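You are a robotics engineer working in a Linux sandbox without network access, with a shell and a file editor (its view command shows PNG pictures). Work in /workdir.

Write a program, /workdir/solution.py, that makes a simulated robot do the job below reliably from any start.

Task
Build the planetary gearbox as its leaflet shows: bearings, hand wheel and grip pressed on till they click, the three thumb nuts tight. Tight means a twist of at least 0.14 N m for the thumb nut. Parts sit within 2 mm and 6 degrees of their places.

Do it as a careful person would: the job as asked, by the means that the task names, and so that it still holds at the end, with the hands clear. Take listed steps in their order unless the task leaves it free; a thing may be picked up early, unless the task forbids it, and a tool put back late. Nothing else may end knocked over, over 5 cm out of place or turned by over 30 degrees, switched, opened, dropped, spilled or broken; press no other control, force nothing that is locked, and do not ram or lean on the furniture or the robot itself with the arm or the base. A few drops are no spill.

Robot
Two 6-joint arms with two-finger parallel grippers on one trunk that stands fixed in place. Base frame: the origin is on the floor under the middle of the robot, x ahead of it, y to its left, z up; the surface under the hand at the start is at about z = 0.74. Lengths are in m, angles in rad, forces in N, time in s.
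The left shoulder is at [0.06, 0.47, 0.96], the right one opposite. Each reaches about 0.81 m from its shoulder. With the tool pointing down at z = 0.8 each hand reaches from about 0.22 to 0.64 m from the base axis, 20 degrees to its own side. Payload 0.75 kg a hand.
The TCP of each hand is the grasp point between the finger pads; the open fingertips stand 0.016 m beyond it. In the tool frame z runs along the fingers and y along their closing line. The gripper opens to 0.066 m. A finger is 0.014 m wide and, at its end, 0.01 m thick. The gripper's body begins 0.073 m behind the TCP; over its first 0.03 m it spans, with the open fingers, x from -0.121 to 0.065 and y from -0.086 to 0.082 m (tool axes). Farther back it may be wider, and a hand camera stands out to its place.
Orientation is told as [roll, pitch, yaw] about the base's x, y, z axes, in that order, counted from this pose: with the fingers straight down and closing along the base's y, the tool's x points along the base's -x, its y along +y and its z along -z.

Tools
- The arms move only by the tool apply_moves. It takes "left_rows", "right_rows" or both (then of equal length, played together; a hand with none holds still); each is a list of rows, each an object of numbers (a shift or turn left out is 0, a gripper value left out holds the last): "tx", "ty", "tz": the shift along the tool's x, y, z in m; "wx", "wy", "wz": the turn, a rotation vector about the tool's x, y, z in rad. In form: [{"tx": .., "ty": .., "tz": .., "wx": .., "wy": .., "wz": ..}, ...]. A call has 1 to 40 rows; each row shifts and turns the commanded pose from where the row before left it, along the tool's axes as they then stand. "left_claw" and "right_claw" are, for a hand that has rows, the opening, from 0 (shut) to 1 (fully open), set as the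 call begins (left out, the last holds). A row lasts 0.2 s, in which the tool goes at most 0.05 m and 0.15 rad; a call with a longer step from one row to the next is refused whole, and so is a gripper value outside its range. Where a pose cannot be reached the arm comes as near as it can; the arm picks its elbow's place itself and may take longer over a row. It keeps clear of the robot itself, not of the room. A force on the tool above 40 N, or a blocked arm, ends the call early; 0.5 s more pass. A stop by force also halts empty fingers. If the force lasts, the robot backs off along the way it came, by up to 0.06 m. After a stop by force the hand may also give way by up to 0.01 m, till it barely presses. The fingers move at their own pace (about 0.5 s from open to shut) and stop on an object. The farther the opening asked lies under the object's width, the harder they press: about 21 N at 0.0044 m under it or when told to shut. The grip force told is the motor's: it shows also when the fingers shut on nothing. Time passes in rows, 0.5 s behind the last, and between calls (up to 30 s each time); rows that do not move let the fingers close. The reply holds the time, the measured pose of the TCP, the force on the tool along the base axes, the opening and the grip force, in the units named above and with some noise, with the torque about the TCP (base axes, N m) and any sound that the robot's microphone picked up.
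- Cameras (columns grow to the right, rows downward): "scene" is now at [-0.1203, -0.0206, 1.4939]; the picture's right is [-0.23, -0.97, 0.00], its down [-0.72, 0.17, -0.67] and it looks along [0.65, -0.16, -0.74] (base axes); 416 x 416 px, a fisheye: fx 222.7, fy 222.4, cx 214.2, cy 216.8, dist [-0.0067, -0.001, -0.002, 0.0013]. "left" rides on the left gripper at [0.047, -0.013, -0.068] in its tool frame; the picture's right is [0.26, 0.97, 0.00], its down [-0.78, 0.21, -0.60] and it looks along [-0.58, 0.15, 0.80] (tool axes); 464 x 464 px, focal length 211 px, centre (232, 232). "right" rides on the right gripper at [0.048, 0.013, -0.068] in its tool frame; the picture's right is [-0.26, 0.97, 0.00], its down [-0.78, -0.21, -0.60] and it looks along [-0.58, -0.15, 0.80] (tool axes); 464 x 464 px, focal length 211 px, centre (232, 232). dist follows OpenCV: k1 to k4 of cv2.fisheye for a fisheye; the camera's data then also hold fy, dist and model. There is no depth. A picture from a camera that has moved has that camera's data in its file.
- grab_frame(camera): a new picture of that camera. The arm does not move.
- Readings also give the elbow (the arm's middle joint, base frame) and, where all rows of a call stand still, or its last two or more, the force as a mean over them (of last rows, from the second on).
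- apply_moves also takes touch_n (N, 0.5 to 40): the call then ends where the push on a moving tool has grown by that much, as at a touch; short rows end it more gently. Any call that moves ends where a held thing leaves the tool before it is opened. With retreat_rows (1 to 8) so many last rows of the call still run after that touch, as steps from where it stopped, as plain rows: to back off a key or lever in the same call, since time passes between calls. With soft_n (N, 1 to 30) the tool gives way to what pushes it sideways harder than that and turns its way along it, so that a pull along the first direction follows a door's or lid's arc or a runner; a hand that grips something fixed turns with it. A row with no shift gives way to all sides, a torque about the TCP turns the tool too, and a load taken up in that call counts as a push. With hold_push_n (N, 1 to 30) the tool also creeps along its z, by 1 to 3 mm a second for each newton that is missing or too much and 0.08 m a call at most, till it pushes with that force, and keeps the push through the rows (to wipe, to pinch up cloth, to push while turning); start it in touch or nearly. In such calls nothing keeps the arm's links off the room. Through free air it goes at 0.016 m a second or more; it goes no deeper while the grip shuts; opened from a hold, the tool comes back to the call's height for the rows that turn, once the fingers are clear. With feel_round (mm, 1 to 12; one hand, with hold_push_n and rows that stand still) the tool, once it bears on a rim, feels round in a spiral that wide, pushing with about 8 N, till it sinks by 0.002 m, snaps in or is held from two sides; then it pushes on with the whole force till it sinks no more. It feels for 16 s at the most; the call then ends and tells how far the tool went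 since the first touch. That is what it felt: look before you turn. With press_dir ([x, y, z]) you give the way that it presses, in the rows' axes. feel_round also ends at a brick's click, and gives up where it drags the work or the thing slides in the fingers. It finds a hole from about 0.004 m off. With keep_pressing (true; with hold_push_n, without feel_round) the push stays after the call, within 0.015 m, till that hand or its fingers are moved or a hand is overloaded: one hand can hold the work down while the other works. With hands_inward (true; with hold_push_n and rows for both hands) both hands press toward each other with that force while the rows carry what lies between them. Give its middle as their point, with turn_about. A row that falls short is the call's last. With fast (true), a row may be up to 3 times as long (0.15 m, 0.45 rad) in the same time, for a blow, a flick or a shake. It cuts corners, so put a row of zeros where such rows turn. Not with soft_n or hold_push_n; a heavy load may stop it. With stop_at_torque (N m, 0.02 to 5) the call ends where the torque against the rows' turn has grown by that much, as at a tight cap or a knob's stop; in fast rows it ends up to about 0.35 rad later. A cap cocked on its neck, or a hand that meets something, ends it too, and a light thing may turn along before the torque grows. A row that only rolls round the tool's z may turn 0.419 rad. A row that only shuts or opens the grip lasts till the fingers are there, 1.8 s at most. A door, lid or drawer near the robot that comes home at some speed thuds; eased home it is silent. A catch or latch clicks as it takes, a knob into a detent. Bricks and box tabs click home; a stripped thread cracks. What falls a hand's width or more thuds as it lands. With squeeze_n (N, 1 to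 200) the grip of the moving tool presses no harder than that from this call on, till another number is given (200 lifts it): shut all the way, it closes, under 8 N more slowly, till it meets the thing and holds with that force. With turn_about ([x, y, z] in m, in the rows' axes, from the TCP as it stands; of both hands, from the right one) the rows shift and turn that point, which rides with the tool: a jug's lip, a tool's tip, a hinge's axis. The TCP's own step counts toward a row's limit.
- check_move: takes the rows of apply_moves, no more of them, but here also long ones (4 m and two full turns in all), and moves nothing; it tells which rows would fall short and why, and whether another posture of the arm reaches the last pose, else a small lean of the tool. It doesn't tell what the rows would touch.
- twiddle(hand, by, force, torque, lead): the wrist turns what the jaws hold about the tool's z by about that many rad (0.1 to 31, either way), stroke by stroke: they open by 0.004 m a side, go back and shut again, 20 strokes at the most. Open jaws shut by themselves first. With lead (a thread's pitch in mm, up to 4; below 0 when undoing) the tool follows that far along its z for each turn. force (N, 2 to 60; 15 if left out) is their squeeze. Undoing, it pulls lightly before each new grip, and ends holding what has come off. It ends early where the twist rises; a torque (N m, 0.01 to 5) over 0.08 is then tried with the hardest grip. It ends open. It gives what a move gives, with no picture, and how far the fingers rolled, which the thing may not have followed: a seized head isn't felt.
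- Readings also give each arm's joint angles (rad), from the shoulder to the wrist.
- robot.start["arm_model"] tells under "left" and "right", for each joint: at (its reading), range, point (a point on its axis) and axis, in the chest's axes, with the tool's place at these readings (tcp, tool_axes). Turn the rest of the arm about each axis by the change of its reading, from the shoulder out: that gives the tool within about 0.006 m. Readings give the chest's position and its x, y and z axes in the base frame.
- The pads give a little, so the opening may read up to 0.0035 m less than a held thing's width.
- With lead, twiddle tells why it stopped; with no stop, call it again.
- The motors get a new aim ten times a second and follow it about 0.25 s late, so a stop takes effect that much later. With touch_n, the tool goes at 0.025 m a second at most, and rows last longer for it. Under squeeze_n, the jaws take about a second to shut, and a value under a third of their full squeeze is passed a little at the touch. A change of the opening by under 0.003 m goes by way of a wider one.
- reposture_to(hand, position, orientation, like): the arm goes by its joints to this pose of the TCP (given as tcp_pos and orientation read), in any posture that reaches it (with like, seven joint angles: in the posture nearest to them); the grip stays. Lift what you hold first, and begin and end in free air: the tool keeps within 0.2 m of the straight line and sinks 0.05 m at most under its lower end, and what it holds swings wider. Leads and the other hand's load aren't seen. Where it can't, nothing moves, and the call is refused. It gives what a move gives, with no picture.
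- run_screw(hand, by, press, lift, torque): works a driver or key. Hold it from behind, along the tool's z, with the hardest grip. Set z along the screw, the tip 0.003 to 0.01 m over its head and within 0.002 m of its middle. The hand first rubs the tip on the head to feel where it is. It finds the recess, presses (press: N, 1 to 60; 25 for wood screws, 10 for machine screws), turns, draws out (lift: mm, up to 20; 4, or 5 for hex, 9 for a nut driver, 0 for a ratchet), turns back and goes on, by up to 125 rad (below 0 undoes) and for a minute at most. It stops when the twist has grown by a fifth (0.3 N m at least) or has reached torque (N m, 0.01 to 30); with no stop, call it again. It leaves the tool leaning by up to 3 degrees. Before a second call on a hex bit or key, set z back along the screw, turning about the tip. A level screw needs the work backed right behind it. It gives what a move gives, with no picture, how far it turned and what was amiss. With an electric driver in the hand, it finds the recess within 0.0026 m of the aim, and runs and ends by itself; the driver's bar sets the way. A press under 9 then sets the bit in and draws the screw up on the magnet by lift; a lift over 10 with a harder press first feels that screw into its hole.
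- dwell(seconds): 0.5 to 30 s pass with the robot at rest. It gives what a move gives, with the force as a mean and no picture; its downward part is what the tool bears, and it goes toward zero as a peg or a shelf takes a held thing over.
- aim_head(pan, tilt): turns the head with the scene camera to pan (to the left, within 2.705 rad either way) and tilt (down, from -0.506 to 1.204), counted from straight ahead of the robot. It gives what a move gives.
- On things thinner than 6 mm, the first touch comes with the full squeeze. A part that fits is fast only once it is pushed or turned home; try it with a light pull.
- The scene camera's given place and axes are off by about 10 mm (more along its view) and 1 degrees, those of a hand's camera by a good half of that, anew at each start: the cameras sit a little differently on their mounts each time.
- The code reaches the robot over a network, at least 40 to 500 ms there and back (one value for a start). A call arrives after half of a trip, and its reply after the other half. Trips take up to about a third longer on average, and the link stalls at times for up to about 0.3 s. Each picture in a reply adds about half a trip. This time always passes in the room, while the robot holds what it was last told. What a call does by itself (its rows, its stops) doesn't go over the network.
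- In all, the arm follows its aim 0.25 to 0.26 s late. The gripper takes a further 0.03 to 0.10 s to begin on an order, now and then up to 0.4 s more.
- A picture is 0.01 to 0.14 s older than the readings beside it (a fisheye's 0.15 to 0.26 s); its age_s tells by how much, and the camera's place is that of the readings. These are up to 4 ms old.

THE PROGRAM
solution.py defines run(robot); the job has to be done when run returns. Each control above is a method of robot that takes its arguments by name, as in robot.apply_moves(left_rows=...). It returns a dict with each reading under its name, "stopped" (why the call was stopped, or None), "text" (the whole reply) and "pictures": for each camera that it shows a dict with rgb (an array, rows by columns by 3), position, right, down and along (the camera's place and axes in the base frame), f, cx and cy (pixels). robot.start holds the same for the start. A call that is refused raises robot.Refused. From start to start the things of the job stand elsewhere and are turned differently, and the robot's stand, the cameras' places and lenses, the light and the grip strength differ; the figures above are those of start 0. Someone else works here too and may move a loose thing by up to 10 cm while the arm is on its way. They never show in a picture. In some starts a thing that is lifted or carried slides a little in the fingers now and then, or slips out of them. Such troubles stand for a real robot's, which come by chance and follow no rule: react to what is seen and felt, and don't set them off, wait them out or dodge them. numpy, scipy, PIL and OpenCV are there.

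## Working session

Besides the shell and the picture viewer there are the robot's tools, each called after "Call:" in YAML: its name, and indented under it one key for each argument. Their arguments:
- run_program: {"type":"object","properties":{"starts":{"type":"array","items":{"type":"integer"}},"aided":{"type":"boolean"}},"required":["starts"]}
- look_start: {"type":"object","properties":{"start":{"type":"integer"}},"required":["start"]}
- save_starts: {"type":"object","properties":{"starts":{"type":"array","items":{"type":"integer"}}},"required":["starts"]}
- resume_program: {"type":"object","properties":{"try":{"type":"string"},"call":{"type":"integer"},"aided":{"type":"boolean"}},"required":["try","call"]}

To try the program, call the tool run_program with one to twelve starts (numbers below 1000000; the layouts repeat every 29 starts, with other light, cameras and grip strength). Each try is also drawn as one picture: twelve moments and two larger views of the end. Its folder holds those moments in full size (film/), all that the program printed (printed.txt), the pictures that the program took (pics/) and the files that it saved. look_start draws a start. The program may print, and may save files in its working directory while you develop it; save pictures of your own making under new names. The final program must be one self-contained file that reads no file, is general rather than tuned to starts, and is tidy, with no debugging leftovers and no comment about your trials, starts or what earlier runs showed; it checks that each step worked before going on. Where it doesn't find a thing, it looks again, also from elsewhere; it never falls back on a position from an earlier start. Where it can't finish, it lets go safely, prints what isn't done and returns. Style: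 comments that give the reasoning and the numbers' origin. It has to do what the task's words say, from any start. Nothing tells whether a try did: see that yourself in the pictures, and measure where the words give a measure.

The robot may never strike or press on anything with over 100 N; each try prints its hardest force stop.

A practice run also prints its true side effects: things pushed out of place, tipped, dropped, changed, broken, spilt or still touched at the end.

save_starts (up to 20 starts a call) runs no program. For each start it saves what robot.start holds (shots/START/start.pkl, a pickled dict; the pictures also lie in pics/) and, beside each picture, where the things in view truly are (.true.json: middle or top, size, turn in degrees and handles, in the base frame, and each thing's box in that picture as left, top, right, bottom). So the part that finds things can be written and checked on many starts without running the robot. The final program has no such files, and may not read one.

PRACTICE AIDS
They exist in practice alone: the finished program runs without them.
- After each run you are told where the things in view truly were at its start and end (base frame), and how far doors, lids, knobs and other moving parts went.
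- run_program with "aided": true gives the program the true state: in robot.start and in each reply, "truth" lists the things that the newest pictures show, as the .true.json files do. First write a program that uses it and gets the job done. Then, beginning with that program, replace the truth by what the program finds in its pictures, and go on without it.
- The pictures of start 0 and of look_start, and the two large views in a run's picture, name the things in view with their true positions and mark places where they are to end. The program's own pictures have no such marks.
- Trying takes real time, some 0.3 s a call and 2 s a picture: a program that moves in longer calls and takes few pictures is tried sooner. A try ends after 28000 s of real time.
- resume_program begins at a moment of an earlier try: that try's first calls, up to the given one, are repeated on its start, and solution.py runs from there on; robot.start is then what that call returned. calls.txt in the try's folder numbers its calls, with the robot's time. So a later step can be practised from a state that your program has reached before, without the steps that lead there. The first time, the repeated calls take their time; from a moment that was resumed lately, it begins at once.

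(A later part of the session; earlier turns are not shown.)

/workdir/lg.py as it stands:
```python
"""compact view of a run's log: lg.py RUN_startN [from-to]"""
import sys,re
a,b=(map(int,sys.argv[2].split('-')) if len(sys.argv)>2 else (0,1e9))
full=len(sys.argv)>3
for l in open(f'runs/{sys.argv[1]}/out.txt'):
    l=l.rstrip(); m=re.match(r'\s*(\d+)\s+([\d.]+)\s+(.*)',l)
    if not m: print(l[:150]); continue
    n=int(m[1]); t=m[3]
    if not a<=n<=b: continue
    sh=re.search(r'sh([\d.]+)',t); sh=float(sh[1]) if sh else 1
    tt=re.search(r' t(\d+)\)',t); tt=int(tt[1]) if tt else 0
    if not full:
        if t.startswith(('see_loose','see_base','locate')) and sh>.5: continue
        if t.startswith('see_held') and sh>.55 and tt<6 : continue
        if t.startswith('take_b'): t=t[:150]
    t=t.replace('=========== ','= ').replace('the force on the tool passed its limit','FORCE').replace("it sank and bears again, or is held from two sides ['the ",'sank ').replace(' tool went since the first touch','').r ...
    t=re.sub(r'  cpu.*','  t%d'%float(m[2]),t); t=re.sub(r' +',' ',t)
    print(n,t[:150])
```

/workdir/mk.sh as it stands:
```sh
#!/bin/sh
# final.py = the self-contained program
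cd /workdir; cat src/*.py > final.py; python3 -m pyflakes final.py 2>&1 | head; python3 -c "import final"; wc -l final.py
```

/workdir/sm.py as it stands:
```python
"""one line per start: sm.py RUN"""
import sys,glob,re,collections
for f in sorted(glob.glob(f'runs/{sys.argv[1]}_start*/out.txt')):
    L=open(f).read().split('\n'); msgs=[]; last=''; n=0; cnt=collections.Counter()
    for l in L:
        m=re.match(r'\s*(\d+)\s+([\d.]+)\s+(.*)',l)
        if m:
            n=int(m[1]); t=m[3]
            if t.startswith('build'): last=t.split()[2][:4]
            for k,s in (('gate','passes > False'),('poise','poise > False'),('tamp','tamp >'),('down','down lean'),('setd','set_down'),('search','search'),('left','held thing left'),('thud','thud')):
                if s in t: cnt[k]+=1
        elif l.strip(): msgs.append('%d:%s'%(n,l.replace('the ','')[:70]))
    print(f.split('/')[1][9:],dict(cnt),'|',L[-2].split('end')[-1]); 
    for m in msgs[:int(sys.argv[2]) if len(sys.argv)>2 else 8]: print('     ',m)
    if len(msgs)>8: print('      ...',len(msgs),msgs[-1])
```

```bash
cd /workdir && awk 'length>120' src/*.py; sh mk.sh; cat solution.py; rm -rf /tmp/src_029; cp -r src /tmp/src_029
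```

```text
python3.13: No module named pyflakes
2241 final.py
import sys; sys.path.insert(0,'/workdir')
from harness import *
def run(robot): main(robot)
```

Call:
run_program:
  starts: [212,213,214,215,216,217,218,219,220,221,222,223]

```text
start 212: the program ran to its end; ended at 1593 s after 1091 calls; force stops 0; side effects: none; picture: runs/029_start212/film.png
truly, at the start (base frame, m): gearbox base middle [0.391, 0.019, 0.778], turned -89.0 degrees; sun gear middle [0.306, 0.206, 0.782], turned -39.0 degrees; planet gear middle [0.498, -0.247, 0.755], turned 59.0 degrees; planet gear middle [0.279, -0.036, 0.752], turned 174.0 degrees; planet gear middle [0.577, -0.191, 0.755], turned 110.0 degrees; ring gear middle [0.524, 0.222, 0.755], turned -89.0 degrees; three-armed carrier middle [0.546, 0.023, 0.753], turned -89.0 degrees; spacer middle [0.304, -0.176, 0.756], turned 140.0 degrees; spacer middle [0.451, -0.407, 0.748], turned -140.0 degrees; spacer middle [0.624, -0.045, 0.747], turned 87.0 degrees; spacer middle [0.569, -0.248, 0.756], turned 126.0 degrees; ball bearing middle [0.419, -0.105, 0.758], turned -89.0 degrees; ball bearing middle [0.42, -0.161, 0.758], turned -89.0 degrees; ball bearing middle [0.421, -0.217, 0.758], turned -89.0 degrees; ball bearing middle [0.423, -0.273, 0.758], turned -89.0 degrees; thumb nut middle [0.561, 0.097, 0.755], turned -52.0 degrees
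truly, at the end (base frame, m): gearbox base middle [0.373, 0.045, 0.778], turned -74.0 degrees; sun gear middle [0.373, 0.045, 0.794], turned -29.0 degrees; planet gear middle [0.347, 0.071, 0.767], turned -62.0 degrees; planet gear middle [0.409, 0.055, 0.767], turned -179.0 degrees; planet gear middle [0.364, 0.009, 0.767], turned 85.0 degrees; ring gear middle [0.374, 0.046, 0.767], turned -126.0 degrees; three-armed carrier middle [0.382, 0.048, 0.796], turned -74.0 degrees; spacer middle [0.409, 0.055, 0.783], turned 154.0 degrees; ball bearing middle [0.347, 0.071, 0.772], turned -45.0 degrees; ball bearing middle [0.364, 0.009, 0.772], turned -82.0 degrees; ball bearing middle [0.409, 0.055, 0.772], turned -62.0 degrees; thumb nut middle [0.346, 0.071, 0.809], turned 13.0 degrees; thumb nut middle [0.409, 0.055, 0.809], turned -113.0 degrees; thumb nut middle [0.364, 0.009, 0.809], turned 170.0 degrees; hand wheel middle [0.373, 0.045, 0.83], turned -123.0 degrees

start 213: the program ran to its end; ended at 2178 s after 1150 calls; force stops 0; side effects: none; picture: runs/029_start213/film.png
truly, at the start (base frame, m): gearbox base middle [0.392, -0.004, 0.778], turned -91.0 degrees; sun gear middle [0.327, 0.361, 0.779], turned -8.0 degrees; planet gear middle [0.598, -0.13, 0.755], turned -19.0 degrees; planet gear middle [0.274, -0.225, 0.752], turned -81.0 degrees; planet gear middle [0.53, -0.258, 0.755], turned -64.0 degrees; ring gear middle [0.513, 0.196, 0.755], turned -171.0 degrees; three-armed carrier middle [0.548, -0.027, 0.753], turned -91.0 degrees; spacer middle [0.26, -0.106, 0.748], turned 21.0 degrees; spacer middle [0.303, 0.106, 0.756], turned 177.0 degrees; spacer middle [0.584, -0.303, 0.756], turned 103.0 degrees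; spacer middle [0.53, -0.189, 0.756], turned 7.0 degrees; ball bearing middle [0.415, -0.129, 0.758], turned -91.0 degrees; ball bearing middle [0.415, -0.185, 0.758], turned -91.0 degrees; ball bearing middle [0.414, -0.241, 0.758], turned -91.0 degrees; ball bearing middle [0.413, -0.297, 0.758], turned -91.0 degrees; thumb nut middle [0.356, -0.107, 0.755], turned -173.0 degrees
truly, at the end (base frame, m): gearbox base middle [0.377, 0.026, 0.778], turned -87.0 degrees; sun gear middle [0.377, 0.026, 0.794], turned -173.0 degrees; planet gear middle [0.36, -0.007, 0.767], turned 57.0 degrees; planet gear middle [0.415, 0.027, 0.767], turned 130.0 degrees; planet gear middle [0.357, 0.058, 0.767], turned 33.0 degrees; ring gear middle [0.377, 0.026, 0.767], turned 160.0 degrees; three-armed carrier middle [0.387, 0.026, 0.796], turned -87.0 degrees; spacer middle [0.36, -0.007, 0.783], turned 63.0 degrees; ball bearing middle [0.357, 0.058, 0.772], turned -26.0 degrees; ball bearing middle [0.36, -0.008, 0.772], turned -38.0 degrees; thumb nut middle [0.36, -0.008, 0.809], turned -75.0 degrees; thumb nut middle [0.415, 0.027, 0.808], turned 159.0 degrees; thumb nut middle [0.357, 0.057, 0.808], turned -127.0 degrees; hand wheel middle [0.378, 0.026, 0.83], turned -167.0 degrees; crank grip middle [0.36, 0.022, 0.842], turned 127.0 degrees

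start 214: the program ran to its end; ended at 1348 s after 1016 calls; force stops 0; side effects: none; picture: runs/029_start214/film.png
truly, at the start (base frame, m): gearbox base middle [0.402, 0.144, 0.778], turned -88.0 degrees; sun gear middle [0.275, 0.439, 0.779], turned -12.0 degrees; planet gear middle [0.341, -0.145, 0.755], turned -91.0 degrees; planet gear middle [0.456, -0.332, 0.747], turned -58.0 degrees; planet gear middle [0.588, 0.019, 0.755], turned 128.0 degrees; ring gear middle [0.533, 0.453, 0.755], turned 177.0 degrees; three-armed carrier middle [0.501, 0.315, 0.753], turned 80.0 degrees; spacer middle [0.418, -0.275, 0.748], turned -10.0 degrees; spacer middle [0.42, -0.187, 0.756], turned 123.0 degrees; spacer middle [0.342, -0.24, 0.748], turned 69.0 degrees; spacer middle [0.57, -0.037, 0.756], turned 61.0 degrees; ball bearing middle [0.431, 0.02, 0.758], turned -88.0 degrees; ball bearing middle [0.432, -0.036, 0.758], turned -88.0 degrees; ball bearing middle [0.434, -0.092, 0.758], turned -88.0 degrees; ball bearing middle [0.435, -0.148, 0.758], turned -88.0 degrees; thumb nut middle [0.419, 0.254, 0.755], turned 30.0 degrees
truly, at the end (base frame, m): gearbox base middle [0.402, 0.144, 0.778], turned -88.0 degrees; sun gear middle [0.275, 0.439, 0.779], turned -12.0 degrees; planet gear middle [0.341, -0.145, 0.755], turned -91.0 degrees; planet gear middle [0.456, -0.332, 0.747], turned -58.0 degrees; planet gear middle [0.588, 0.019, 0.755], turned 128.0 degrees; ring gear middle [0.533, 0.453, 0.755], turned 177.0 degrees; three-armed carrier middle [0.501, 0.315, 0.753], turned 80.0 degrees; spacer middle [0.418, -0.275, 0.748], turned -10.0 degrees; spacer middle [0.42, -0.187, 0.756], turned 123.0 degrees; spacer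 middle [0.342, -0.24, 0.748], turned 69.0 degrees; spacer middle [0.57, -0.037, 0.756], turned 61.0 degrees; ball bearing middle [0.431, 0.02, 0.758], turned -88.0 degrees; ball bearing middle [0.432, -0.036, 0.758], turned -88.0 degrees; ball bearing middle [0.434, -0.092, 0.758], turned -88.0 degrees; ball bearing middle [0.435, -0.148, 0.758], turned -88.0 degrees; hand wheel middle [0.326, 0.27, 0.759], turned -75.0 degrees

start 215: the program ran to its end; ended at 2098 s after 1126 calls; force stops 0; side effects: none; picture: runs/029_start215/film.png
truly, at the start (base frame, m): gearbox base middle [0.358, 0.05, 0.778], turned -15.0 degrees; sun gear middle [0.263, 0.189, 0.778], turned -161.0 degrees; planet gear middle [0.27, -0.141, 0.752], turned -82.0 degrees; planet gear middle [0.593, -0.034, 0.755], turned -22.0 degrees; planet gear middle [0.564, -0.114, 0.755], turned -175.0 degrees; ring gear middle [0.543, 0.315, 0.755], turned -108.0 degrees; three-armed carrier middle [0.506, 0.085, 0.753], turned -95.0 degrees; spacer middle [0.361, -0.246, 0.756], turned 101.0 degrees; spacer middle [0.33, -0.219, 0.756], turned 69.0 degrees; spacer middle [0.616, 0.11, 0.748], turned 140.0 degrees; spacer middle [0.615, 0.033, 0.748], turned -104.0 degrees; ball bearing middle [0.41, -0.07, 0.758], turned -90.0 degrees; ball bearing middle [0.41, -0.126, 0.758], turned -90.0 degrees; ball bearing middle [0.41, -0.182, 0.758], turned -90.0 degrees; ball bearing middle [0.41, -0.238, 0.758], turned -90.0 degrees; thumb nut middle [0.351, 0.214, 0.755], turned -41.0 degrees
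truly, at the end (base frame, m): gearbox base middle [0.357, 0.051, 0.778], turned -17.0 degrees; sun gear middle [0.357, 0.051, 0.794], turned -38.0 degrees; planet gear middle [0.382, 0.023, 0.767], turned -152.0 degrees; planet gear middle [0.32, 0.043, 0.767], turned 110.0 degrees; planet gear middle [0.368, 0.086, 0.767], turned -152.0 degrees; ring gear middle [0.357, 0.051, 0.767], turned -175.0 degrees; three-armed carrier middle [0.363, 0.044, 0.796], turned -137.0 degrees; spacer middle [0.32, 0.042, 0.783], turned 68.0 degrees; spacer middle [0.368, 0.086, 0.783], turned -11.0 degrees; ball bearing middle [0.357, 0.051, 0.798], turned -78.0 degrees; ball bearing middle [0.368, 0.087, 0.772], turned -82.0 degrees; ball bearing middle [0.32, 0.043, 0.772], turned -64.0 degrees; thumb nut middle [0.32, 0.042, 0.809], turned 81.0 degrees; thumb nut middle [0.368, 0.087, 0.808], turned -119.0 degrees; hand wheel middle [0.357, 0.051, 0.83], turned 53.0 degrees; crank grip middle [0.368, 0.065, 0.842], turned 82.0 degrees

start 216: the program ran to its end; ended at 2031 s after 1238 calls; force stops 0; side effects: none; picture: runs/029_start216/film.png
truly, at the start (base frame, m): gearbox base middle [0.396, 0.124, 0.778], turned -93.0 degrees; sun gear middle [0.405, 0.245, 0.782], turned -90.0 degrees; planet gear middle [0.295, -0.25, 0.753], turned 161.0 degrees; planet gear middle [0.289, -0.062, 0.755], turned -100.0 degrees; planet gear middle [0.488, -0.297, 0.747], turned -21.0 degrees; ring gear middle [0.522, 0.305, 0.755], turned -90.0 degrees; three-armed carrier middle [0.575, 0.163, 0.753], turned -126.0 degrees; spacer middle [0.324, 0.228, 0.756], turned -24.0 degrees; spacer middle [0.35, -0.187, 0.756], turned 120.0 degrees;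 spacer middle [0.535, -0.229, 0.756], turned 60.0 degrees; ball bearing middle [0.41, -0.02, 0.758], turned -90.0 degrees; ball bearing middle [0.41, -0.076, 0.758], turned -90.0 degrees; ball bearing middle [0.41, -0.132, 0.758], turned -90.0 degrees; ball bearing middle [0.41, -0.188, 0.758], turned -90.0 degrees; thumb nut middle [0.446, 0.427, 0.755], turned -162.0 degrees; thumb nut middle [0.295, 0.34, 0.755], turned -62.0 degrees
truly, at the end (base frame, m): gearbox base middle [0.39, 0.122, 0.778], turned -99.0 degrees; sun gear middle [0.39, 0.122, 0.794], turned -120.0 degrees; planet gear middle [0.377, 0.157, 0.767], turned -42.0 degrees; planet gear middle [0.427, 0.116, 0.767], turned -65.0 degrees; planet gear middle [0.366, 0.093, 0.767], turned 5.0 degrees; ring gear middle [0.39, 0.123, 0.767], turned -128.0 degrees; three-armed carrier middle [0.399, 0.12, 0.796], turned -99.0 degrees; spacer middle [0.366, 0.092, 0.783], turned -45.0 degrees; ball bearing middle [0.377, 0.157, 0.772], turned -62.0 degrees; ball bearing middle [0.366, 0.093, 0.772], turned -88.0 degrees; thumb nut middle [0.366, 0.093, 0.808], turned -53.0 degrees; thumb nut middle [0.376, 0.157, 0.808], turned -114.0 degrees; thumb nut middle [0.427, 0.116, 0.808], turned 17.0 degrees; hand wheel middle [0.39, 0.122, 0.83], turned 53.0 degrees; crank grip middle [0.401, 0.136, 0.842], turned 177.0 degrees; gearbox kit board middle [0.44, 0.105, 0.749], turned -90.0 degrees

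start 217: the program ran to its end; ended at 1946 s after 1310 calls; force stops 0; side effects: none; picture: runs/029_start217/film.png
truly, at the start (base frame, m): gearbox base middle [0.435, 0.155, 0.778], turned -90.0 degrees; sun gear middle [0.56, 0.247, 0.782], turned -153.0 degrees; planet gear middle [0.599, 0.068, 0.755], turned -132.0 degrees; planet gear middle [0.459, -0.266, 0.747], turned -27.0 degrees; planet gear middle [0.628, -0.126, 0.755], turned 127.0 degrees; ring gear middle [0.573, 0.453, 0.755], turned 104.0 degrees; three-armed carrier middle [0.589, 0.155, 0.753], turned -90.0 degrees; spacer middle [0.517, -0.183, 0.756], turned 20.0 degrees; spacer middle [0.331, 0.195, 0.756], turned -17.0 degrees; spacer middle [0.319, -0.112, 0.748], turned 140.0 degrees; spacer middle [0.567, -0.041, 0.756], turned -113.0 degrees; ball bearing middle [0.46, -0.026, 0.758], turned -90.0 degrees; ball bearing middle [0.46, -0.082, 0.758], turned -90.0 degrees; ball bearing middle [0.46, -0.138, 0.758], turned -90.0 degrees; thumb nut middle [0.362, 0.522, 0.752], turned 5.0 degrees; thumb nut middle [0.319, 0.288, 0.748], turned 32.0 degrees
truly, at the end (base frame, m): gearbox base middle [0.434, 0.154, 0.778], turned -92.0 degrees; sun gear middle [0.434, 0.154, 0.794], turned -145.0 degrees; planet gear middle [0.414, 0.122, 0.767], turned 115.0 degrees; planet gear middle [0.472, 0.153, 0.767], turned -3.0 degrees; planet gear middle [0.416, 0.187, 0.767], turned 140.0 degrees; ring gear middle [0.434, 0.154, 0.767], turned 57.0 degrees; three-armed carrier middle [0.444, 0.154, 0.796], turned -92.0 degrees; spacer middle [0.415, 0.122, 0.783], turned 52.0 degrees; ball bearing middle [0.415, 0.122, 0.772], turned -129.0 degrees; ball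 bearing middle [0.417, 0.187, 0.772], turned -92.0 degrees; thumb nut middle [0.416, 0.187, 0.809], turned -109.0 degrees; thumb nut middle [0.415, 0.122, 0.809], turned 18.0 degrees; thumb nut middle [0.472, 0.153, 0.809], turned -39.0 degrees; hand wheel middle [0.435, 0.154, 0.83], turned 121.0 degrees; crank grip middle [0.425, 0.17, 0.842], turned 110.0 degrees; gearbox kit board middle [0.491, 0.155, 0.749], turned -90.0 degrees

start 218: the program ran to its end; ended at 2273 s after 1537 calls; force stops 1, the hardest at 50 N; side effects: none; picture: runs/029_start218/film.png
truly, at the start (base frame, m): gearbox base middle [0.385, 0.205, 0.778], turned -90.0 degrees; sun gear middle [0.287, 0.538, 0.782], turned -102.0 degrees; planet gear middle [0.511, -0.006, 0.755], turned -147.0 degrees; planet gear middle [0.604, 0.007, 0.754], turned 4.0 degrees; planet gear middle [0.297, -0.015, 0.755], turned 8.0 degrees; ring gear middle [0.529, 0.462, 0.755], turned 117.0 degrees; three-armed carrier middle [0.539, 0.205, 0.753], turned -90.0 degrees; spacer middle [0.624, 0.09, 0.748], turned -110.0 degrees; spacer middle [0.286, -0.164, 0.748], turned -139.0 degrees; spacer middle [0.382, -0.137, 0.756], turned 111.0 degrees; ball bearing middle [0.41, 0.08, 0.758], turned -90.0 degrees; ball bearing middle [0.41, 0.024, 0.758], turned -90.0 degrees; ball bearing middle [0.41, -0.032, 0.758], turned -90.0 degrees; ball bearing middle [0.41, -0.088, 0.758], turned -90.0 degrees; thumb nut middle [0.505, 0.287, 0.755], turned -78.0 degrees; thumb nut middle [0.27, 0.37, 0.748], turned 28.0 degrees
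truly, at the end (base frame, m): gearbox base middle [0.384, 0.206, 0.778], turned -91.0 degrees; sun gear middle [0.384, 0.205, 0.794], turned -112.0 degrees; planet gear middle [0.366, 0.239, 0.767], turned 180.0 degrees; planet gear middle [0.365, 0.173, 0.767], turned -109.0 degrees; planet gear middle [0.422, 0.205, 0.767], turned 12.0 degrees; ring gear middle [0.384, 0.206, 0.767], turned 79.0 degrees; three-armed carrier middle [0.394, 0.205, 0.796], turned -91.0 degrees; spacer middle [0.365, 0.174, 0.783], turned 143.0 degrees; ball bearing middle [0.365, 0.173, 0.772], turned -114.0 degrees; ball bearing middle [0.366, 0.239, 0.772], turned 62.0 degrees; thumb nut middle [0.366, 0.238, 0.808], turned -4.0 degrees; thumb nut middle [0.422, 0.205, 0.809], turned 84.0 degrees; thumb nut middle [0.365, 0.173, 0.809], turned -113.0 degrees; hand wheel middle [0.384, 0.206, 0.83], turned 153.0 degrees; crank grip middle [0.368, 0.214, 0.842], turned -125.0 degrees; gearbox kit board middle [0.44, 0.205, 0.749], turned -90.0 degrees

start 219: the program ran to its end; ended at 7030 s after 4050 calls; force stops 1, the hardest at 40 N; side effects: none; picture: runs/029_start219/film.png
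truly, at the start (base frame, m): gearbox base middle [0.335, 0.016, 0.778], turned 54.0 degrees; sun gear middle [0.265, 0.241, 0.779], turned 36.0 degrees; planet gear middle [0.283, -0.142, 0.755], turned -114.0 degrees; planet gear middle [0.509, -0.28, 0.755], turned -142.0 degrees; planet gear middle [0.584, -0.214, 0.755], turned 36.0 degrees; ring gear middle [0.522, 0.205, 0.755], turned -90.0 degrees; three-armed carrier middle [0.574, 0.005, 0.753], turned -71.0 degrees; spacer middle [0.389, -0.375, 0.748], turned -133.0 degrees; spacer middle [0.375, -0.126, 0.756], turned 161.0 degrees; spacer middle [0.432, -0.36, 0.748], turned 112.0 degrees; spacer middle [0.492, -0.335, 0.756], turned -145.0 degrees; ball bearing middle [0.41, -0.12, 0.758], turned -90.0 degrees; ball bearing middle [0.41, -0.176, 0.758], turned -90.0 degrees; ball bearing middle [0.41, -0.232, 0.758], turned -90.0 degrees; ball bearing middle [0.41, -0.288, 0.758], turned -90.0 degrees; thumb nut middle [0.504, -0.079, 0.755], turned -4.0 degrees
truly, at the end (base frame, m): gearbox base middle [0.338, 0.024, 0.778], turned 58.0 degrees; ring gear middle [0.338, 0.024, 0.767], turned -54.0 degrees; hand wheel middle [0.338, 0.024, 0.83], turned 38.0 degrees

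start 220: the program ran to its end; ended at 2165 s after 1553 calls; force stops 0; side effects: gb spacer1 on the floor; picture: runs/029_start220/film.png
truly, at the start (base frame, m): gearbox base middle [0.447, 0.038, 0.778], turned 85.0 degrees; sun gear middle [0.508, 0.379, 0.782], turned 33.0 degrees; planet gear middle [0.599, -0.277, 0.755], turned -9.0 degrees; planet gear middle [0.336, -0.2, 0.755], turned -123.0 degrees; planet gear middle [0.568, -0.137, 0.755], turned -2.0 degrees; ring gear middle [0.572, 0.255, 0.755], turned -90.0 degrees; three-armed carrier middle [0.611, -0.028, 0.753], turned 75.0 degrees; spacer middle [0.668, 0.206, 0.748], turned -121.0 degrees; spacer middle [0.312, 0.082, 0.747], turned -84.0 degrees; spacer middle [0.636, -0.166, 0.756], turned 50.0 degrees; spacer middle [0.369, -0.282, 0.756], turned -129.0 degrees; ball bearing middle [0.46, -0.07, 0.758], turned -90.0 degrees; ball bearing middle [0.46, -0.126, 0.758], turned -90.0 degrees; ball bearing middle [0.46, -0.182, 0.758], turned -90.0 degrees; ball bearing middle [0.46, -0.238, 0.758], turned -90.0 degrees; thumb nut middle [0.333, 0.267, 0.755], turned 91.0 degrees
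truly, at the end (base frame, m): gearbox base middle [0.429, 0.058, 0.778], turned 67.0 degrees; ring gear middle [0.428, 0.058, 0.767], turned -63.0 degrees; three-armed carrier middle [0.436, 0.064, 0.796], turned -53.0 degrees; hand wheel middle [0.346, 0.325, 0.759], turned 1.0 degrees

start 221: the program ran to its end; ended at 2219 s after 1257 calls; force stops 0; side effects: none; picture: runs/029_start221/film.png
truly, at the start (base frame, m): gearbox base middle [0.435, 0.105, 0.778], turned -90.0 degrees; sun gear middle [0.517, 0.416, 0.782], turned -169.0 degrees; planet gear middle [0.404, -0.066, 0.755], turned 37.0 degrees; planet gear middle [0.319, -0.147, 0.752], turned -53.0 degrees; planet gear middle [0.53, -0.154, 0.755], turned -103.0 degrees; ring gear middle [0.539, 0.291, 0.755], turned 176.0 degrees; three-armed carrier middle [0.631, 0.118, 0.753], turned -98.0 degrees; spacer middle [0.596, 0.194, 0.756], turned -52.0 degrees; spacer middle [0.625, -0.127, 0.756], turned -172.0 degrees; spacer middle [0.446, -0.273, 0.748], turned 129.0 degrees; spacer middle [0.369, -0.297, 0.748], turned 150.0 degrees; ball bearing middle [0.46, -0.076, 0.758], turned -90.0 degrees; ball bearing middle [0.46, -0.132, 0.758], turned -90.0 degrees; ball bearing middle [0.46, -0.188, 0.758], turned -90.0 degrees; thumb nut middle [0.528, 0.001, 0.755], turned 5.0 degrees; thumb nut middle [0.317, 0.112, 0.747], turned 7.0 degrees
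truly, at the end (base frame, m): gearbox base middle [0.433, 0.105, 0.778], turned -91.0 degrees; sun gear middle [0.433, 0.105, 0.794], turned -137.0 degrees; planet gear middle [0.471, 0.104, 0.767], turned 13.0 degrees; planet gear middle [0.416, 0.138, 0.767], turned -106.0 degrees; planet gear middle [0.414, 0.073, 0.767], turned -131.0 degrees; ring gear middle [0.433, 0.105, 0.767], turned 151.0 degrees; three-armed carrier middle [0.443, 0.105, 0.796], turned -91.0 degrees; spacer middle [0.414, 0.074, 0.783], turned 92.0 degrees; ball bearing middle [0.416, 0.138, 0.772], turned -166.0 degrees; ball bearing middle [0.414, 0.073, 0.772], turned -160.0 degrees; thumb nut middle [0.415, 0.138, 0.809], turned 120.0 degrees; thumb nut middle [0.414, 0.073, 0.809], turned 28.0 degrees; thumb nut middle [0.471, 0.104, 0.809], turned 142.0 degrees; hand wheel middle [0.433, 0.105, 0.83], turned 50.0 degrees; crank grip middle [0.445, 0.119, 0.842], turned -118.0 degrees

start 222: the program ran to its end; ended at 1733 s after 1127 calls; force stops 0; side effects: none; picture: runs/029_start222/film.png
truly, at the start (base frame, m): gearbox base middle [0.435, 0.055, 0.778], turned -90.0 degrees; sun gear middle [0.331, 0.274, 0.782], turned 99.0 degrees; planet gear middle [0.595, -0.218, 0.755], turned -177.0 degrees; planet gear middle [0.406, -0.332, 0.747], turned 21.0 degrees; planet gear middle [0.593, -0.3, 0.754], turned -40.0 degrees; ring gear middle [0.599, 0.227, 0.755], turned 101.0 degrees; three-armed carrier middle [0.579, 0.049, 0.753], turned 29.0 degrees; spacer middle [0.313, -0.034, 0.748], turned 47.0 degrees; spacer middle [0.331, -0.193, 0.756], turned 25.0 degrees; spacer middle [0.578, -0.036, 0.756], turned 10.0 degrees; ball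 bearing middle [0.46, -0.07, 0.758], turned -90.0 degrees; ball bearing middle [0.46, -0.126, 0.758], turned -90.0 degrees; ball bearing middle [0.46, -0.182, 0.758], turned -90.0 degrees; ball bearing middle [0.46, -0.238, 0.758], turned -90.0 degrees; thumb nut middle [0.403, 0.217, 0.755], turned -52.0 degrees; thumb nut middle [0.321, 0.047, 0.748], turned 39.0 degrees
truly, at the end (base frame, m): gearbox base middle [0.41, 0.081, 0.778], turned -95.0 degrees; sun gear middle [0.41, 0.082, 0.794], turned 96.0 degrees; planet gear middle [0.447, 0.078, 0.767], turned 158.0 degrees; planet gear middle [0.389, 0.051, 0.767], turned 14.0 degrees; planet gear middle [0.395, 0.116, 0.767], turned -9.0 degrees; ring gear middle [0.41, 0.082, 0.767], turned 13.0 degrees; three-armed carrier middle [0.406, 0.09, 0.796], turned 25.0 degrees; spacer middle [0.389, 0.051, 0.783], turned 1.0 degrees; ball bearing middle [0.395, 0.116, 0.772], turned 151.0 degrees; ball bearing middle [0.388, 0.051, 0.772], turned -108.0 degrees; thumb nut middle [0.395, 0.115, 0.809], turned 28.0 degrees; thumb nut middle [0.448, 0.078, 0.809], turned 166.0 degrees; thumb nut middle [0.389, 0.051, 0.809], turned 141.0 degrees; hand wheel middle [0.41, 0.081, 0.83], turned -78.0 degrees

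start 223: the program ran to its end; ended at 1710 s after 1108 calls; force stops 0; side effects: none; picture: runs/029_start223/film.png
truly, at the start (base frame, m): gearbox base middle [0.385, 0.005, 0.778], turned -90.0 degrees; sun gear middle [0.404, 0.174, 0.782], turned -44.0 degrees; planet gear middle [0.274, -0.123, 0.753], turned 138.0 degrees; planet gear middle [0.594, -0.22, 0.755], turned 146.0 degrees; planet gear middle [0.446, -0.386, 0.747], turned 54.0 degrees; ring gear middle [0.549, 0.153, 0.755], turned -8.0 degrees; three-armed carrier middle [0.556, 0.013, 0.753], turned 160.0 degrees; spacer middle [0.331, -0.148, 0.756], turned 161.0 degrees; spacer middle [0.619, -0.095, 0.748], turned -59.0 degrees; spacer middle [0.506, -0.263, 0.756], turned -72.0 degrees; spacer middle [0.535, -0.179, 0.756], turned -61.0 degrees; ball bearing middle [0.41, -0.12, 0.758], turned -90.0 degrees; ball bearing middle [0.41, -0.176, 0.758], turned -90.0 degrees; ball bearing middle [0.41, -0.232, 0.758], turned -90.0 degrees; ball bearing middle [0.41, -0.288, 0.758], turned -90.0 degrees; thumb nut middle [0.404, 0.354, 0.755], turned 162.0 degrees
truly, at the end (base frame, m): gearbox base middle [0.367, 0.039, 0.778], turned -90.0 degrees; sun gear middle [0.368, 0.039, 0.794], turned -42.0 degrees; planet gear middle [0.405, 0.039, 0.767], turned -30.0 degrees; planet gear middle [0.348, 0.072, 0.767], turned -149.0 degrees; planet gear middle [0.349, 0.007, 0.767], turned 89.0 degrees; ring gear middle [0.367, 0.039, 0.767], turned -22.0 degrees; three-armed carrier middle [0.363, 0.031, 0.796], turned 151.0 degrees; spacer middle [0.349, 0.007, 0.783], turned -13.0 degrees; ball bearing middle [0.349, 0.072, 0.772], turned -60.0 degrees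; ball bearing middle [0.349, 0.007, 0.772], turned -88.0 degrees; thumb nut middle [0.349, 0.071, 0.809], turned 54.0 degrees; thumb nut middle [0.405, 0.039, 0.809], turned 16.0 degrees; thumb nut middle [0.349, 0.007, 0.808], turned -113.0 degrees; hand wheel middle [0.367, 0.039, 0.83], turned 42.0 degrees; crank grip middle [0.381, 0.051, 0.842], turned 46.0 degrees
```

```bash
cd /workdir && python3 sm.py 029 2>&1 | cut -c1-260 | head -150
```

```text
212 {'tamp': 5, 'gate': 2, 'setd': 2} |  cpu 80 wall 2919
213 {'tamp': 8, 'setd': 1, 'search': 1, 'gate': 1} |  cpu 89 wall 3716
214 {'search': 14} |  cpu 192 wall 1672
      194:no hand can get at this sun gear
      201:no hand can get at this sun gear
      322:no hand can get at this sun gear
      329:no hand can get at this sun gear
      464:no hand can get at this sun gear
      471:no hand can get at this sun gear
      602:no hand can get at this sun gear
      609:no hand can get at this sun gear
      ... 15 1013:Stopped: sun gear could not be fitted. Not fitted: sun gear, planet ge
215 {'setd': 2, 'tamp': 6, 'gate': 3} |  cpu 87 wall 3553
      1004:spacer is no longer where it was
216 {'setd': 4, 'tamp': 6, 'gate': 7} |  cpu 86 wall 3519
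217 {'gate': 7, 'setd': 9, 'tamp': 4, 'search': 1} |  cpu 108 wall 3440
218 {'search': 4, 'setd': 5, 'left': 1, 'thud': 1, 'gate': 5, 'tamp': 4} |  cpu 140 wall 3821
      80:no hand can get at this sun gear
      280:fingers' opening does not fit planet gear
      287:left arm was stopped: stopped in row 18 (left hand): held thing left t
      377:planet gear is no longer where it was
      463:planet gear has turned in fingers
219 {'tamp': 7, 'setd': 2, 'search': 29} |  cpu 593 wall 9015
      556:carrier has turned in fingers
      1414:fingers' opening does not fit grip
      1616:grip is no longer where it was
      1819:fingers' opening does not fit grip
      2029:fingers' opening does not fit grip
      2248:fingers' opening does not fit grip
      2443:fingers' opening does not fit grip
      2649:grip is no longer where it was
      ... 15 4047:Stopped: grip could not be fitted. Not fitted: grip
220 {'setd': 4, 'tamp': 6, 'gate': 3, 'thud': 2, 'search': 4} |  cpu 162 wall 3526
      654:carrier is no longer where it was
      1119:fingers' opening does not fit spacer
      1347:fingers' opening does not fit spacer
      1542:Stopped: no spacer was found. Not fitted: spacer, hand wheel, grip
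221 {'setd': 7, 'tamp': 4, 'gate': 6} |  cpu 108 wall 3882
      435:ball bearing has turned in fingers
222 {'setd': 3, 'tamp': 6} |  cpu 97 wall 3178
      521:spacer is no longer where it was
223 {'gate': 4, 'tamp': 5, 'setd': 1} |  cpu 78 wall 3131
```

```bash
cd /workdir && cat src/f_plan.py
```

```text
# ---------------------------------------------------------------- what lies where, and how the hands get at it

PAD = np.array([3.0, 0, 10]) * MM  # the middle of the patch with which the fingertips hold a thing
AXIS_PAD = np.array([0.0, 0, 10]) * MM  # a nut is held on the wrist's axis instead
SLACK = 14 * MM  # how much wider than a part the fingers open
MAT_SIZE = np.array([0.32, 0.70])
YAWS = np.arange(36) * np.pi / 18
PITCHES = np.arange(-11, 18) * 0.05  # farther either way, the gripper's body would come down on the table
BODY = np.array([(x, y, -73) for x in np.linspace(-121, 65, 13) for y in np.linspace(-86, 82, 12)]) * MM
FINGER = np.array([(x, y, 16 - back) for back in (0, 5, 11, 18, 26, 36, 48, 62)  # as seen, and at least 14 by 10
                   for x in np.linspace(min(-7, -0.7 - 0.361 * back), 9.3 + 0.167 * back, 4)
                   for y in np.linspace(0, max(10, 0.52 * back), 3)]) * MM


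def finger_points(opening, tips=False):
    points = (FINGER[:12] if tips else FINGER) + [0, opening / 2, 0]
    return np.vstack([points, points * [1, -1, 1]])


def lowest(kind, X):
    """The height of a part's lowest point."""
    x, y, low, high, radius, _ = np.array(kind.shape.solids).T
    return min((carry(X, np.c_[x, y, z])[:, 2] - radius * np.sin(tilt(X))).min() for z in (low, high))


def upright(X):
    return tilt(X) < 0.09


def lying(X):
    return 1 < tilt(X) < 2.4


def level(X, height):
    return shift(*X[:2, 3], height) @ turn(2, heading(X[:, 0]))


def lean(X):
    """How far a tool is from pointing straight down."""
    return np.pi - tilt(X)


def needed_pitch(arm, point):
    """The least pitch with which an arm can work at a point."""
    yaw = heading(point - arm.shoulder)
    return next((pitch for pitch in PITCHES[11:] if arm.works(hand_pose(point, yaw, pitch))), np.inf)


def off_trunk(X):
    """How far the gripper's body, as two balls, is from the robot's own beam, which ends at x = 0.16 and z = 0.82."""
    x, _, z = carry(X, np.array([[0, 0, -0.07], [-0.114, 0, -0.1]])).T
    return (np.hypot(np.maximum(x - 0.16, 0), np.maximum(z - 0.82, 0)) - [0.085, 0.035]).min()


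def span(kind, in_hand):
    """How wide a part is between the fingers."""
    if kind is CARRIER and np.hypot(*carry(inv(in_hand), PAD)[:2]) > 0.031:  # by an eye
        return 21 * MM
    slant = min(1.0, abs(in_hand[1, 2]))
    return kind.width * np.sqrt(1 - slant ** 2) + min(kind.height, 0.025) * slant


def cells(points):
    return tuple(np.clip(np.round((points[..., :2] - GROUND[0, 0]) / CELL), 0, np.array(GROUND.shape[:2]) - 1)
                 .astype(int).T)


class Bench:
    """The mat, the gearbox as far as it is built, and the loose parts."""

    def __init__(self):
        self.mat = self.region = self.base = None
        self.gearbox, self.fitted, self.loose = base_shape(), [], []
        self.mirages = []  # what looked like a part from afar, and did not from nearby
        self.clutter = np.ones(GROUND.shape[:2], bool)  # where the ground is not known to be bare: pegs, above all
        self.pegs = []  # where bearings were taken from
        self.spurned = []  # tool poses that have failed

    def lay_out(self, mat):
        """Parts may lie on the mat or beside it: between the table's edges, the wall and the leaflet."""
        x, y, _ = carry(inv(mat), np.dstack([GROUND, np.zeros(GROUND.shape[:2])])).transpose(2, 0, 1)
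        self.mat, self.region = mat, (x > -0.2) & (x < 0.245) & (y > -0.58) & (y < 0.5)

    def add(self, seat):
        """Bearings and the carrier have no play on the base, so their edges help to follow it."""
        self.fitted.append(seat)
        self.gearbox.join(seat.kind.shape, seat.pose, edges=seat.kind in (BEARING, CARRIER))

    def place(self, seat):
        return self.base @ seat.pose

    def inside(self, points):
        """How far within the mat's outline points are."""
        return (MAT_SIZE / 2 - np.abs(carry(inv(self.mat), points)[..., :2])).min(-1)

    def floor(self, points, margin=0.0):
        return np.where(self.inside(points) > -margin, MAT, TABLE)

    def settle(self, kind, X):
        """The pose lowered onto the ground: a level part on what is under its middle, another under its low side."""
        point = X[:3, 3] + kind.radius * X[2, 2] * np.r_[X[:2, 2], 0] / max(np.sin(tilt(X)), 0.1)
        return raised(X, self.floor(point) + kind.perch * upright(X) - lowest(kind, X))

    def grounded(self, kind, X, picture):
        """A fitted pose, with its distance from the camera put right: a blurred outline that is a third of a pixel
        off makes a small part seem 2 mm farther, while the arm knows the ground's height to about 1.5 mm."""
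        middle = carry(X, UP * min(kind.height, 0.016) / 2)
        lift = (self.settle(kind, X) - X)[2, 3]
        height = middle[2] + lift - kind.perch * (upright(X) and lift > kind.perch / 2)  # it may be off its peg
        aloft = self.aboard(middle) or self.outward(kind, middle) is not None and not upright(X)
        return slid(X, picture.camera[:3, 3], middle, UP, height, 0.6 * (kind.radius < 0.015) * (not aloft))

    def aboard(self, point):
        """Whether a point is over the base."""
        return np.hypot(*(point - self.base[:3, 3])[:2]) < 0.075

    def remove(self, part):
        """Strike a part off the loose ones, and whatever was thought to lie in its place."""
        self.loose = [other for other in self.loose if not part.overlaps(other)]

    def discard(self, part):
        self.loose = [other for other in self.loose if other is not part]
        self.mirages.append(part)

    def doubt(self, part):
        """How much each grasp that has failed at its place, up to three, takes off a part's score."""
        return 0.1 * min(3, sum(np.hypot(*(X[:2, 3] - part.middle[:2])) < 0.02 for X in self.spurned))

    def outward(self, kind, point):
        """The way off the mat, if a part there may be astride its edge."""
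        local = carry(inv(self.mat), np.r_[point[:2], 0])[:2]
        over = np.abs(local) - MAT_SIZE / 2
        if -8 * MM < over.max() < kind.radius + 6 * MM:
            return heading(self.mat[:2, over.argmax()] * np.sign(local[over.argmax()]))
        return None

    def attitudes(self, kind, point, coarse=False):
        """The poses in which a part may rest about a point: level, leaning off the mat's edge, or fallen over."""
        leans, outward = [(0.0, 0.0)], self.outward(kind, point)
        if outward is not None:  # the mat is 8 mm thick, and the part rests on it with at least its radius
            steepest = 0.9 if kind is NUT else min(0.9, 0.009 / kind.radius)
            leans += [(steepest * share, outward) for share in ((0.8,) if coarse else (0.3, 0.5, 0.7, 0.85, 1))]
        for fall in kind.falls:
            leans += [(fall, yaw) for yaw in (YAWS[:1] if fall == HEAD else YAWS[::4 if coarse else 1])]
        spins = {CARRIER: YAWS[:24] / 2, WHEEL: YAWS[:1 if coarse else 36]}.get(kind, [0])
        centre = UP * min(kind.height, 0.016) / 2
        return [self.settle(kind, shift(*point[:2]) @ turn(2, yaw) @ turn(1, slope) @ turn(2, spin) @ shift(*-centre))
                for slope, yaw in leans for spin in spins]

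    def things(self, point, reach, but=None):
        """The shapes and poses of what surely stands within reach of a point."""
        sure = [part for part in self.loose if part is not but and part.score > 0.7]
        return [(shape, X) for shape, X, size in [(self.gearbox, self.base, 0.075)]
                + [(part.kind.shape, part.pose, max(part.kind.radius, part.kind.height)) for part in sure]
                if np.hypot(*(X[:2, 3] - point[:2])) < reach + size]

    def room(self, X, opening, but=None):
        """The hand's clearance. The body is far from the TCP, where errors are larger, and keeps 4 mm more."""
        fingers, body = carry(X, finger_points(opening)), carry(X, BODY)
        room = min(0.02, (body[:, 2] - self.floor(body)).min() - 4 * MM)
        for points, reach, spare in ((fingers, 0.07, 0), (body[body[:, 2] < MAT + 0.12], 0.18, 4 * MM)):
            for shape, Y in self.things(X[:3, 3], reach, but) if len(points) else ():
                room = min(room, shape.distance(carry(inv(Y), points)).min() - spare)
        return room

    def trespass(self, X):
        """How far the gripper's body reaches toward what borders on the table. Counted from the mat's middle, a wall
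        stands 0.6 m to the left, and the leaflet leans back from about 0.23 m behind; 0.03 m are kept from both."""
        x, y, z = carry(inv(self.mat) @ X, BODY).T
        return np.maximum(np.where(np.abs(y) < 0.36, x - 0.2 - 0.33 * z, -1), 3 * (y - 0.57)).max()

    def cost(self, arm, X, opening, but=None):
        """How awkward a pose is, in rad of pitch; infinite if it will not do. Under 0.8 rad at the elbow, friction
        makes the hand hunt by millimetres."""
        if not arm.works(X):
            return np.inf
        room, q = self.room(X, opening, but), arm.inverse(X)
        if room < -1.5 * MM:  # the points on the fingers overstate them by more than that
            return np.inf
        failed = sum(np.linalg.norm(gap(X, Y) / ([0.4] * 3 + [0.02] * 3)) < 1 for Y in self.spurned)
        return (0.5 * lean(X) + 60 * max(0, 6 * MM - room) + 0.05 * abs(q[5]) + 0.1 * abs(q[3]) + 0.5 * failed
                + 0.45 * max(0, 1 - q[2]) + 2 * max(0, 0.8 - q[2]) + 3 * max(0, q[1] - 1.14)
                + 20 * max(0, self.trespass(X)) + 100 * max(0, 0.025 - off_trunk(arm.forward(q - arm.error(q)))))

    def grasps(self, arm, part, pitch, cramped):
        """The (cost, tool pose, opening) of each way to take a part at that pitch, the best first. The pads go to
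        the handle, or as near as keeps the fingertips off the ground and above the part's foot. Where it is cramped,
        the fingers open less, and may take the part askew or off their middle."""
        found, kind = [], part.kind
        pad = AXIS_PAD if kind is NUT else PAD
        foot = part.pose[2, 3] if upright(part.pose) else lowest(kind, part.pose) * self.aboard(part.middle)
        for point, yaw, askew in handles(part):
            for aside in (0, -4 * MM, 4 * MM)[:3 if cramped else 1]:
                X = hand_pose(point, yaw, pitch) @ shift(*-pad) @ shift(x=aside)
                if askew > (0.6 if cramped else 0.2) or not arm.reaches(X):
                    continue
                opening = min(FULL_OPENING, span(kind, inv(X) @ part.pose) + SLACK / (1 + cramped))
                tips = carry(X, finger_points(opening, tips=True))
                ground = np.maximum(self.floor(tips, 2 * MM * (not cramped)), foot)
                X = raised(X, max(0.0, (ground + 1.5 * MM - tips[:, 2]).max()))
                depth = point[2] - carry(X, finger_points(0, tips=True))[:, 2].min() - 2 * MM * lying(part.pose)
                if depth > -1 * MM:
                    found.append((self.cost(arm, X, opening, part) + 100 * max(0, 2.5 * MM - depth) + 2 * askew
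                                  + 50 * abs(aside) + self.clutter[cells(tips)].mean() * (kind is not SUN), X, opening))
        return sorted((grasp for grasp in found if grasp[0] < np.inf), key=lambda grasp: grasp[0])

    def placing(self, arm, seat, in_hand):
        """The cost and the tool pose of the best way to bring a part that is held so to its seat."""
        kind = seat.kind
        poses = [self.place(seat) @ turn(2, spin) @ inv(in_hand)
                 for spin in (np.arange(0, 6.28, kind.period) if kind.period else YAWS)]
        if lean(poses[0]) > seat.steepest:
            return np.inf, None
        return min(((self.cost(arm, raised(X, seat.release), kind.width + SLACK) + 2 * lean(X) * (kind is NUT), X)
                    for X in poses), key=lambda placing: placing[0])

    def spots(self, kind, arm):
        """Bare places on the mat, each with the pitch that an arm needs there; the handiest first."""
        free = cv2.distanceTransform((~self.clutter).view(np.uint8), cv2.DIST_L2, 3)[::10, ::10].ravel() * CELL
        points = np.c_[GROUND[::10, ::10].reshape(-1, 2), np.full(len(free), MAT)]
        free = np.minimum(free, self.inside(points))
        for shape, X in self.things(self.mat[:3, 3], 1):
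            free = np.minimum(free, shape.distance(carry(inv(X), points + UP * 5 * MM)) - 8 * MM)
        for peg in self.pegs:
            free = np.minimum(free, np.linalg.norm(points - peg, axis=1) - 0.012)
        free -= kind.radius
        far = np.linalg.norm((points - arm.shoulder)[:, :2], axis=1)
        cost = 10 * np.maximum(0, far - 0.57) + 10 * np.maximum(0, 0.03 - free) + 0.5 * np.abs(far - 0.5)
        return [(cost[k], points[k]) for k in np.argsort(cost) if free[k] > 8 * MM]

    def raising(self, arm, kind, X):
        """The cost of taking a lying part up again with the hand leaning far enough over its top to stand it up."""
        if not lying(X):
            return 0.0
        poses = (hand_pose(X[:3, 3] + 0.01 * UP, heading(X[:, 2]) + flip, PITCHES[-1])
                 for flip in ((0, np.pi) if kind in (SPACER, BEARING) else (np.pi,)))
        return min(1.5, *(self.cost(arm, Y, kind.width + SLACK) for Y in poses))

    def drawing(self, arms):
        """The shift over free ground, by 4 cm at most, that brings the farthest post within easy reach (0.55 m)."""
        def cost(way):
            middles = self.base[:3, 3] + np.outer((0.5, 1), way) + UP * 5 * MM
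            rim = (middles[:, None] + np.c_[polar(0.075, YAWS), 0 * YAWS]).reshape(-1, 3)
            room = min((part.kind.shape.distance(carry(inv(part.pose), rim)).min() for part in self.loose
                        if part.score > 0.55), default=1)
            posts = carry(self.base, np.c_[POSTS * MM, np.zeros(3)]) + way
            far = np.min([np.linalg.norm((posts - arm.shoulder)[:, :2], axis=1) for arm in arms], 0).max()
            blocked = way.any() and (room < 8 * MM or self.inside(middles).min() < 0.065)
            return max(far, 0.55) + 0.1 * np.linalg.norm(way) + 0.015 * way.any() + blocked

        return min((way for way in lattice(0.04, 0.005, LEVEL) if np.linalg.norm(way) < 0.0405), key=cost)

    def setting(self, arm, kind, in_hand, spots):
        """The cost and the tool pose of the best way to set a held part down on one of the spots."""
        cost, pitch = righting(kind, in_hand)
        best, tried = (np.inf, None), 0
        for spot_cost, spot in spots:
            if tried > 8 or cost + spot_cost > best[0]:
                break
            poses = []
            for yaw in YAWS[::3]:
                X = hand_pose(spot, yaw, pitch)
                X = shift(*(spot - carry(X @ in_hand, UP * min(kind.height, 0.016) / 2))[:2]) @ X
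                tips = carry(X, finger_points(0, tips=True))[:, 2].min()
                poses.append(raised(X, MAT - min(lowest(kind, X @ in_hand), tips)))
            costs = [self.cost(arm, X, span(kind, in_hand) + SLACK) + cost + spot_cost for X in poses]
            costs = [c + (c < best[0] and self.raising(arm, kind, X @ in_hand)) for c, X in zip(costs, poses)]
            tried += min(costs) < np.inf
            if min(costs) < best[0]:
                best = min(costs), poses[np.argmin(costs)]
        return best


def righting(kind, in_hand):
    """The hand's pitch at which a held part is best set down, and what is still amiss with it then. It rights
    itself from 0.3 rad; one that cannot be brought so far in one go is laid on its side."""
    tilts = np.array([tilt(hand_pose(UP, 0, pitch) @ in_hand) for pitch in PITCHES])
    if kind in (SPACER, BEARING):  # either end will do
        tilts = np.minimum(tilts, np.pi - tilts)
    costs = np.where(tilts < 0.35, 3 * tilts, 2 + 3 * np.abs(tilts - SIDE)) + 0.5 * np.abs(PITCHES)
    return costs.min(), PITCHES[costs.argmin()]


def handles(part):
    """The points at which the fingers may take a part, each with the hand's yaw and how far that is askew."""
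    kind, X = part.kind, part.pose
    if kind is RING:  # by the rim, teeth and all
        frames = [X @ turn(2, yaw) @ shift(y=side * 0.0612) for yaw in YAWS[::2] for side in (-1, 1)]
        return [(carry(frame, UP * kind.level), heading(frame[:, 0]), 0) for frame in frames]
    if kind is CARRIER:  # by an arm, between hub and eye, or at need by the eye
        frames = [(X @ turn(2, k * kind.period) @ shift(x=out), flip, extra)
                  for k in range(3) for out, extra in ((0.022, 0), (0.0375, 0.21)) for flip in (0, np.pi)]
        return [(carry(frame, UP * kind.level), heading(frame[:, 0]) + flip + askew, max(abs(askew), extra))
                for frame, flip, extra in frames for askew in (0, -0.18, 0.18, -0.4, 0.4)]
    slants = np.abs(np.sin(tilt(X)) * np.sin(YAWS))  # across the axis, or else by the ends
    return [(carry(X, UP * kind.level), heading(X[:, 2]) + yaw, min(slant, np.sqrt(1 - slant ** 2)))
            for yaw, slant in zip(YAWS, slants)]


def gripped(part, X):
    """A part's pose in a tool at X once the pads have drawn it into their middle and set it square."""
    in_hand, kind = inv(X) @ part.pose, part.kind
    handle = min((carry(inv(X), point) for point, *_ in handles(part)), key=lambda point: np.linalg.norm(point - PAD))
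    axis = in_hand[:3, 2]
    by_arm = kind is CARRIER and span(kind, in_hand) == kind.width
    lines = [axis, handle - carry(in_hand, UP * kind.level)] if by_arm else [axis]
    square = [line * ([1, 0, 1] if abs(axis[1]) < 0.7 else [0, 1, 0]) for line in lines]
    spin = Rotation.align_vectors(square, lines, [1, 1000][:len(lines)])[0].as_rotvec()
    return righted(kind, nudge(shift(*handle * [1, 0, 1]), np.r_[spin, 0, 0, 0]) @ shift(*-handle) @ in_hand)


def righted(kind, in_hand):
    """A spacer or a bearing is the same either way up: count it from the end that points along the fingers."""
    if kind in (SPACER, BEARING) and in_hand[2, 2] > 0:
        return in_hand @ shift(z=kind.height) @ turn(0, np.pi)
    return in_hand
```

```bash
cd /workdir && python3 lg.py 029_start214 60-202 2>&1 | cut -c1-200 | head -30; echo; python3 lg.py 029_start219 1380-1630 2>&1 | cut -c1-200 | head -40; echo; python3 lg.py 029_start220 1085-1360 2>&1 | cut -c1-200 | head -60
```

```text
69 take_bearings base [408.8 143.3] 0, 25 loose: sun :35 plan:88,85,80 ball:98,97,92,91 ring:90 spac:96,93,85,75,63,54,42 carr:92 thum:98,97,85 hand:97
69 drawing [0. 0. 0.]
69 draw_base [408.8 143.3] 0
69 build = sun gear t94
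73 search
130 search
no hand can get at this sun gear
194 recover
no hand can get at this sun gear
201 recover
no hand can get at this sun gear
no hand can get at this sun gear
no hand can get at this sun gear
no hand can get at this sun gear
no hand can get at this sun gear
no hand can get at this sun gear
no hand can get at this sun gear
no hand can get at this sun gear
no hand can get at this sun gear
no hand can get at this sun gear
no hand can get at this sun gear
no hand can get at this sun gear
Stopped: the sun gear could not be fitted. Not fitted: sun gear, planet gear, planet gear, planet gear, ball bearing, ball bearing, ball bearing, ring

the carrier has turned in the fingers
1395 locate [ 410.8 -288.2 744.7] t0 sh0.40 sc0.53
1402 plan left lean0.85 z19.0 cpu3.6
the fingers' opening does not fit the grip
1419 recover
1433 locate [ 410.7 -234.1 743.7] t0 sh0.41 sc0.51
1441 locate [ 410.5 -179.2 744.8] t0 sh0.42 sc0.51
1453 locate [ 410.7 -123.3 745.3] t0 sh0.39 sc0.52
1453 search
1517 locate [ 411. -235. 745.9] t0 sh0.42 sc0.59
1521 locate [ 412.1 -123.2 745.5] t0 sh0.36 sc0.55
1541 locate [692.2 -98.6 748.5] t90 sh0.23 sc0.37
1545 search
1609 locate [ 410.6 -288.5 744.3] t0 sh0.48 sc0.58
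1609 plan right lean0.10 z22.2
1613 see_loose [ 407.6 -290.5 746.1] t0 sh0.35
1616 see_loose [ 407.6 -290.5 746.1] t1 sh0.32
the grip is no longer where it was
1616 recover
1623 locate [ 409.9 -289.5 743.5] t0 sh0.36 sc0.52
the fingers' opening does not fit the grip
the fingers' opening does not fit the grip
the fingers' opening does not fit the grip
the fingers' opening does not fit the grip
the grip is no longer where it was
the grip is no longer where it was
the grip is no longer where it was
the grip is no longer where it was
the fingers' opening does not fit the grip
the grip is no longer where it was
the grip is no longer where it was
Stopped: the grip could not be fitted. Not fitted: grip

the carrier is no longer where it was
1090 poise True [-0.8 0.2 -1.9] bias [ 1.9 -2.2 7.8]
1097 twist 0.31 [0.22, 0.27, 0.28, 0.23, 0.31, 0.3]
1101 build = spacer t1583
1105 plan right lean0.60 z12.0 cpu4.5
1119 ! ['heard: thud']
the fingers' opening does not fit the spacer
1120 recover
1121 ! ['heard: thud']
1164 locate [310.7 148.2 747.8] t90 sh0.24 sc0.38
1164 search
1225 locate [ 444.3 -504.6 746.2] t90 sh0.38 sc0.52
1250 locate [314.5 98.1 747.5] t90 sh0.25 sc0.37
1257 locate [ 295.8 -241.9 746.2] t89 sh0.29 sc0.44
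1261 locate [ 386.5 -504.7 747.8] t90 sh0.36 sc0.43
1265 search
1340 plan left lean0.50 z18.9
the fingers' opening does not fit the spacer
1351 recover
Stopped: no spacer was found. Not fitted: spacer, hand wheel, grip
```

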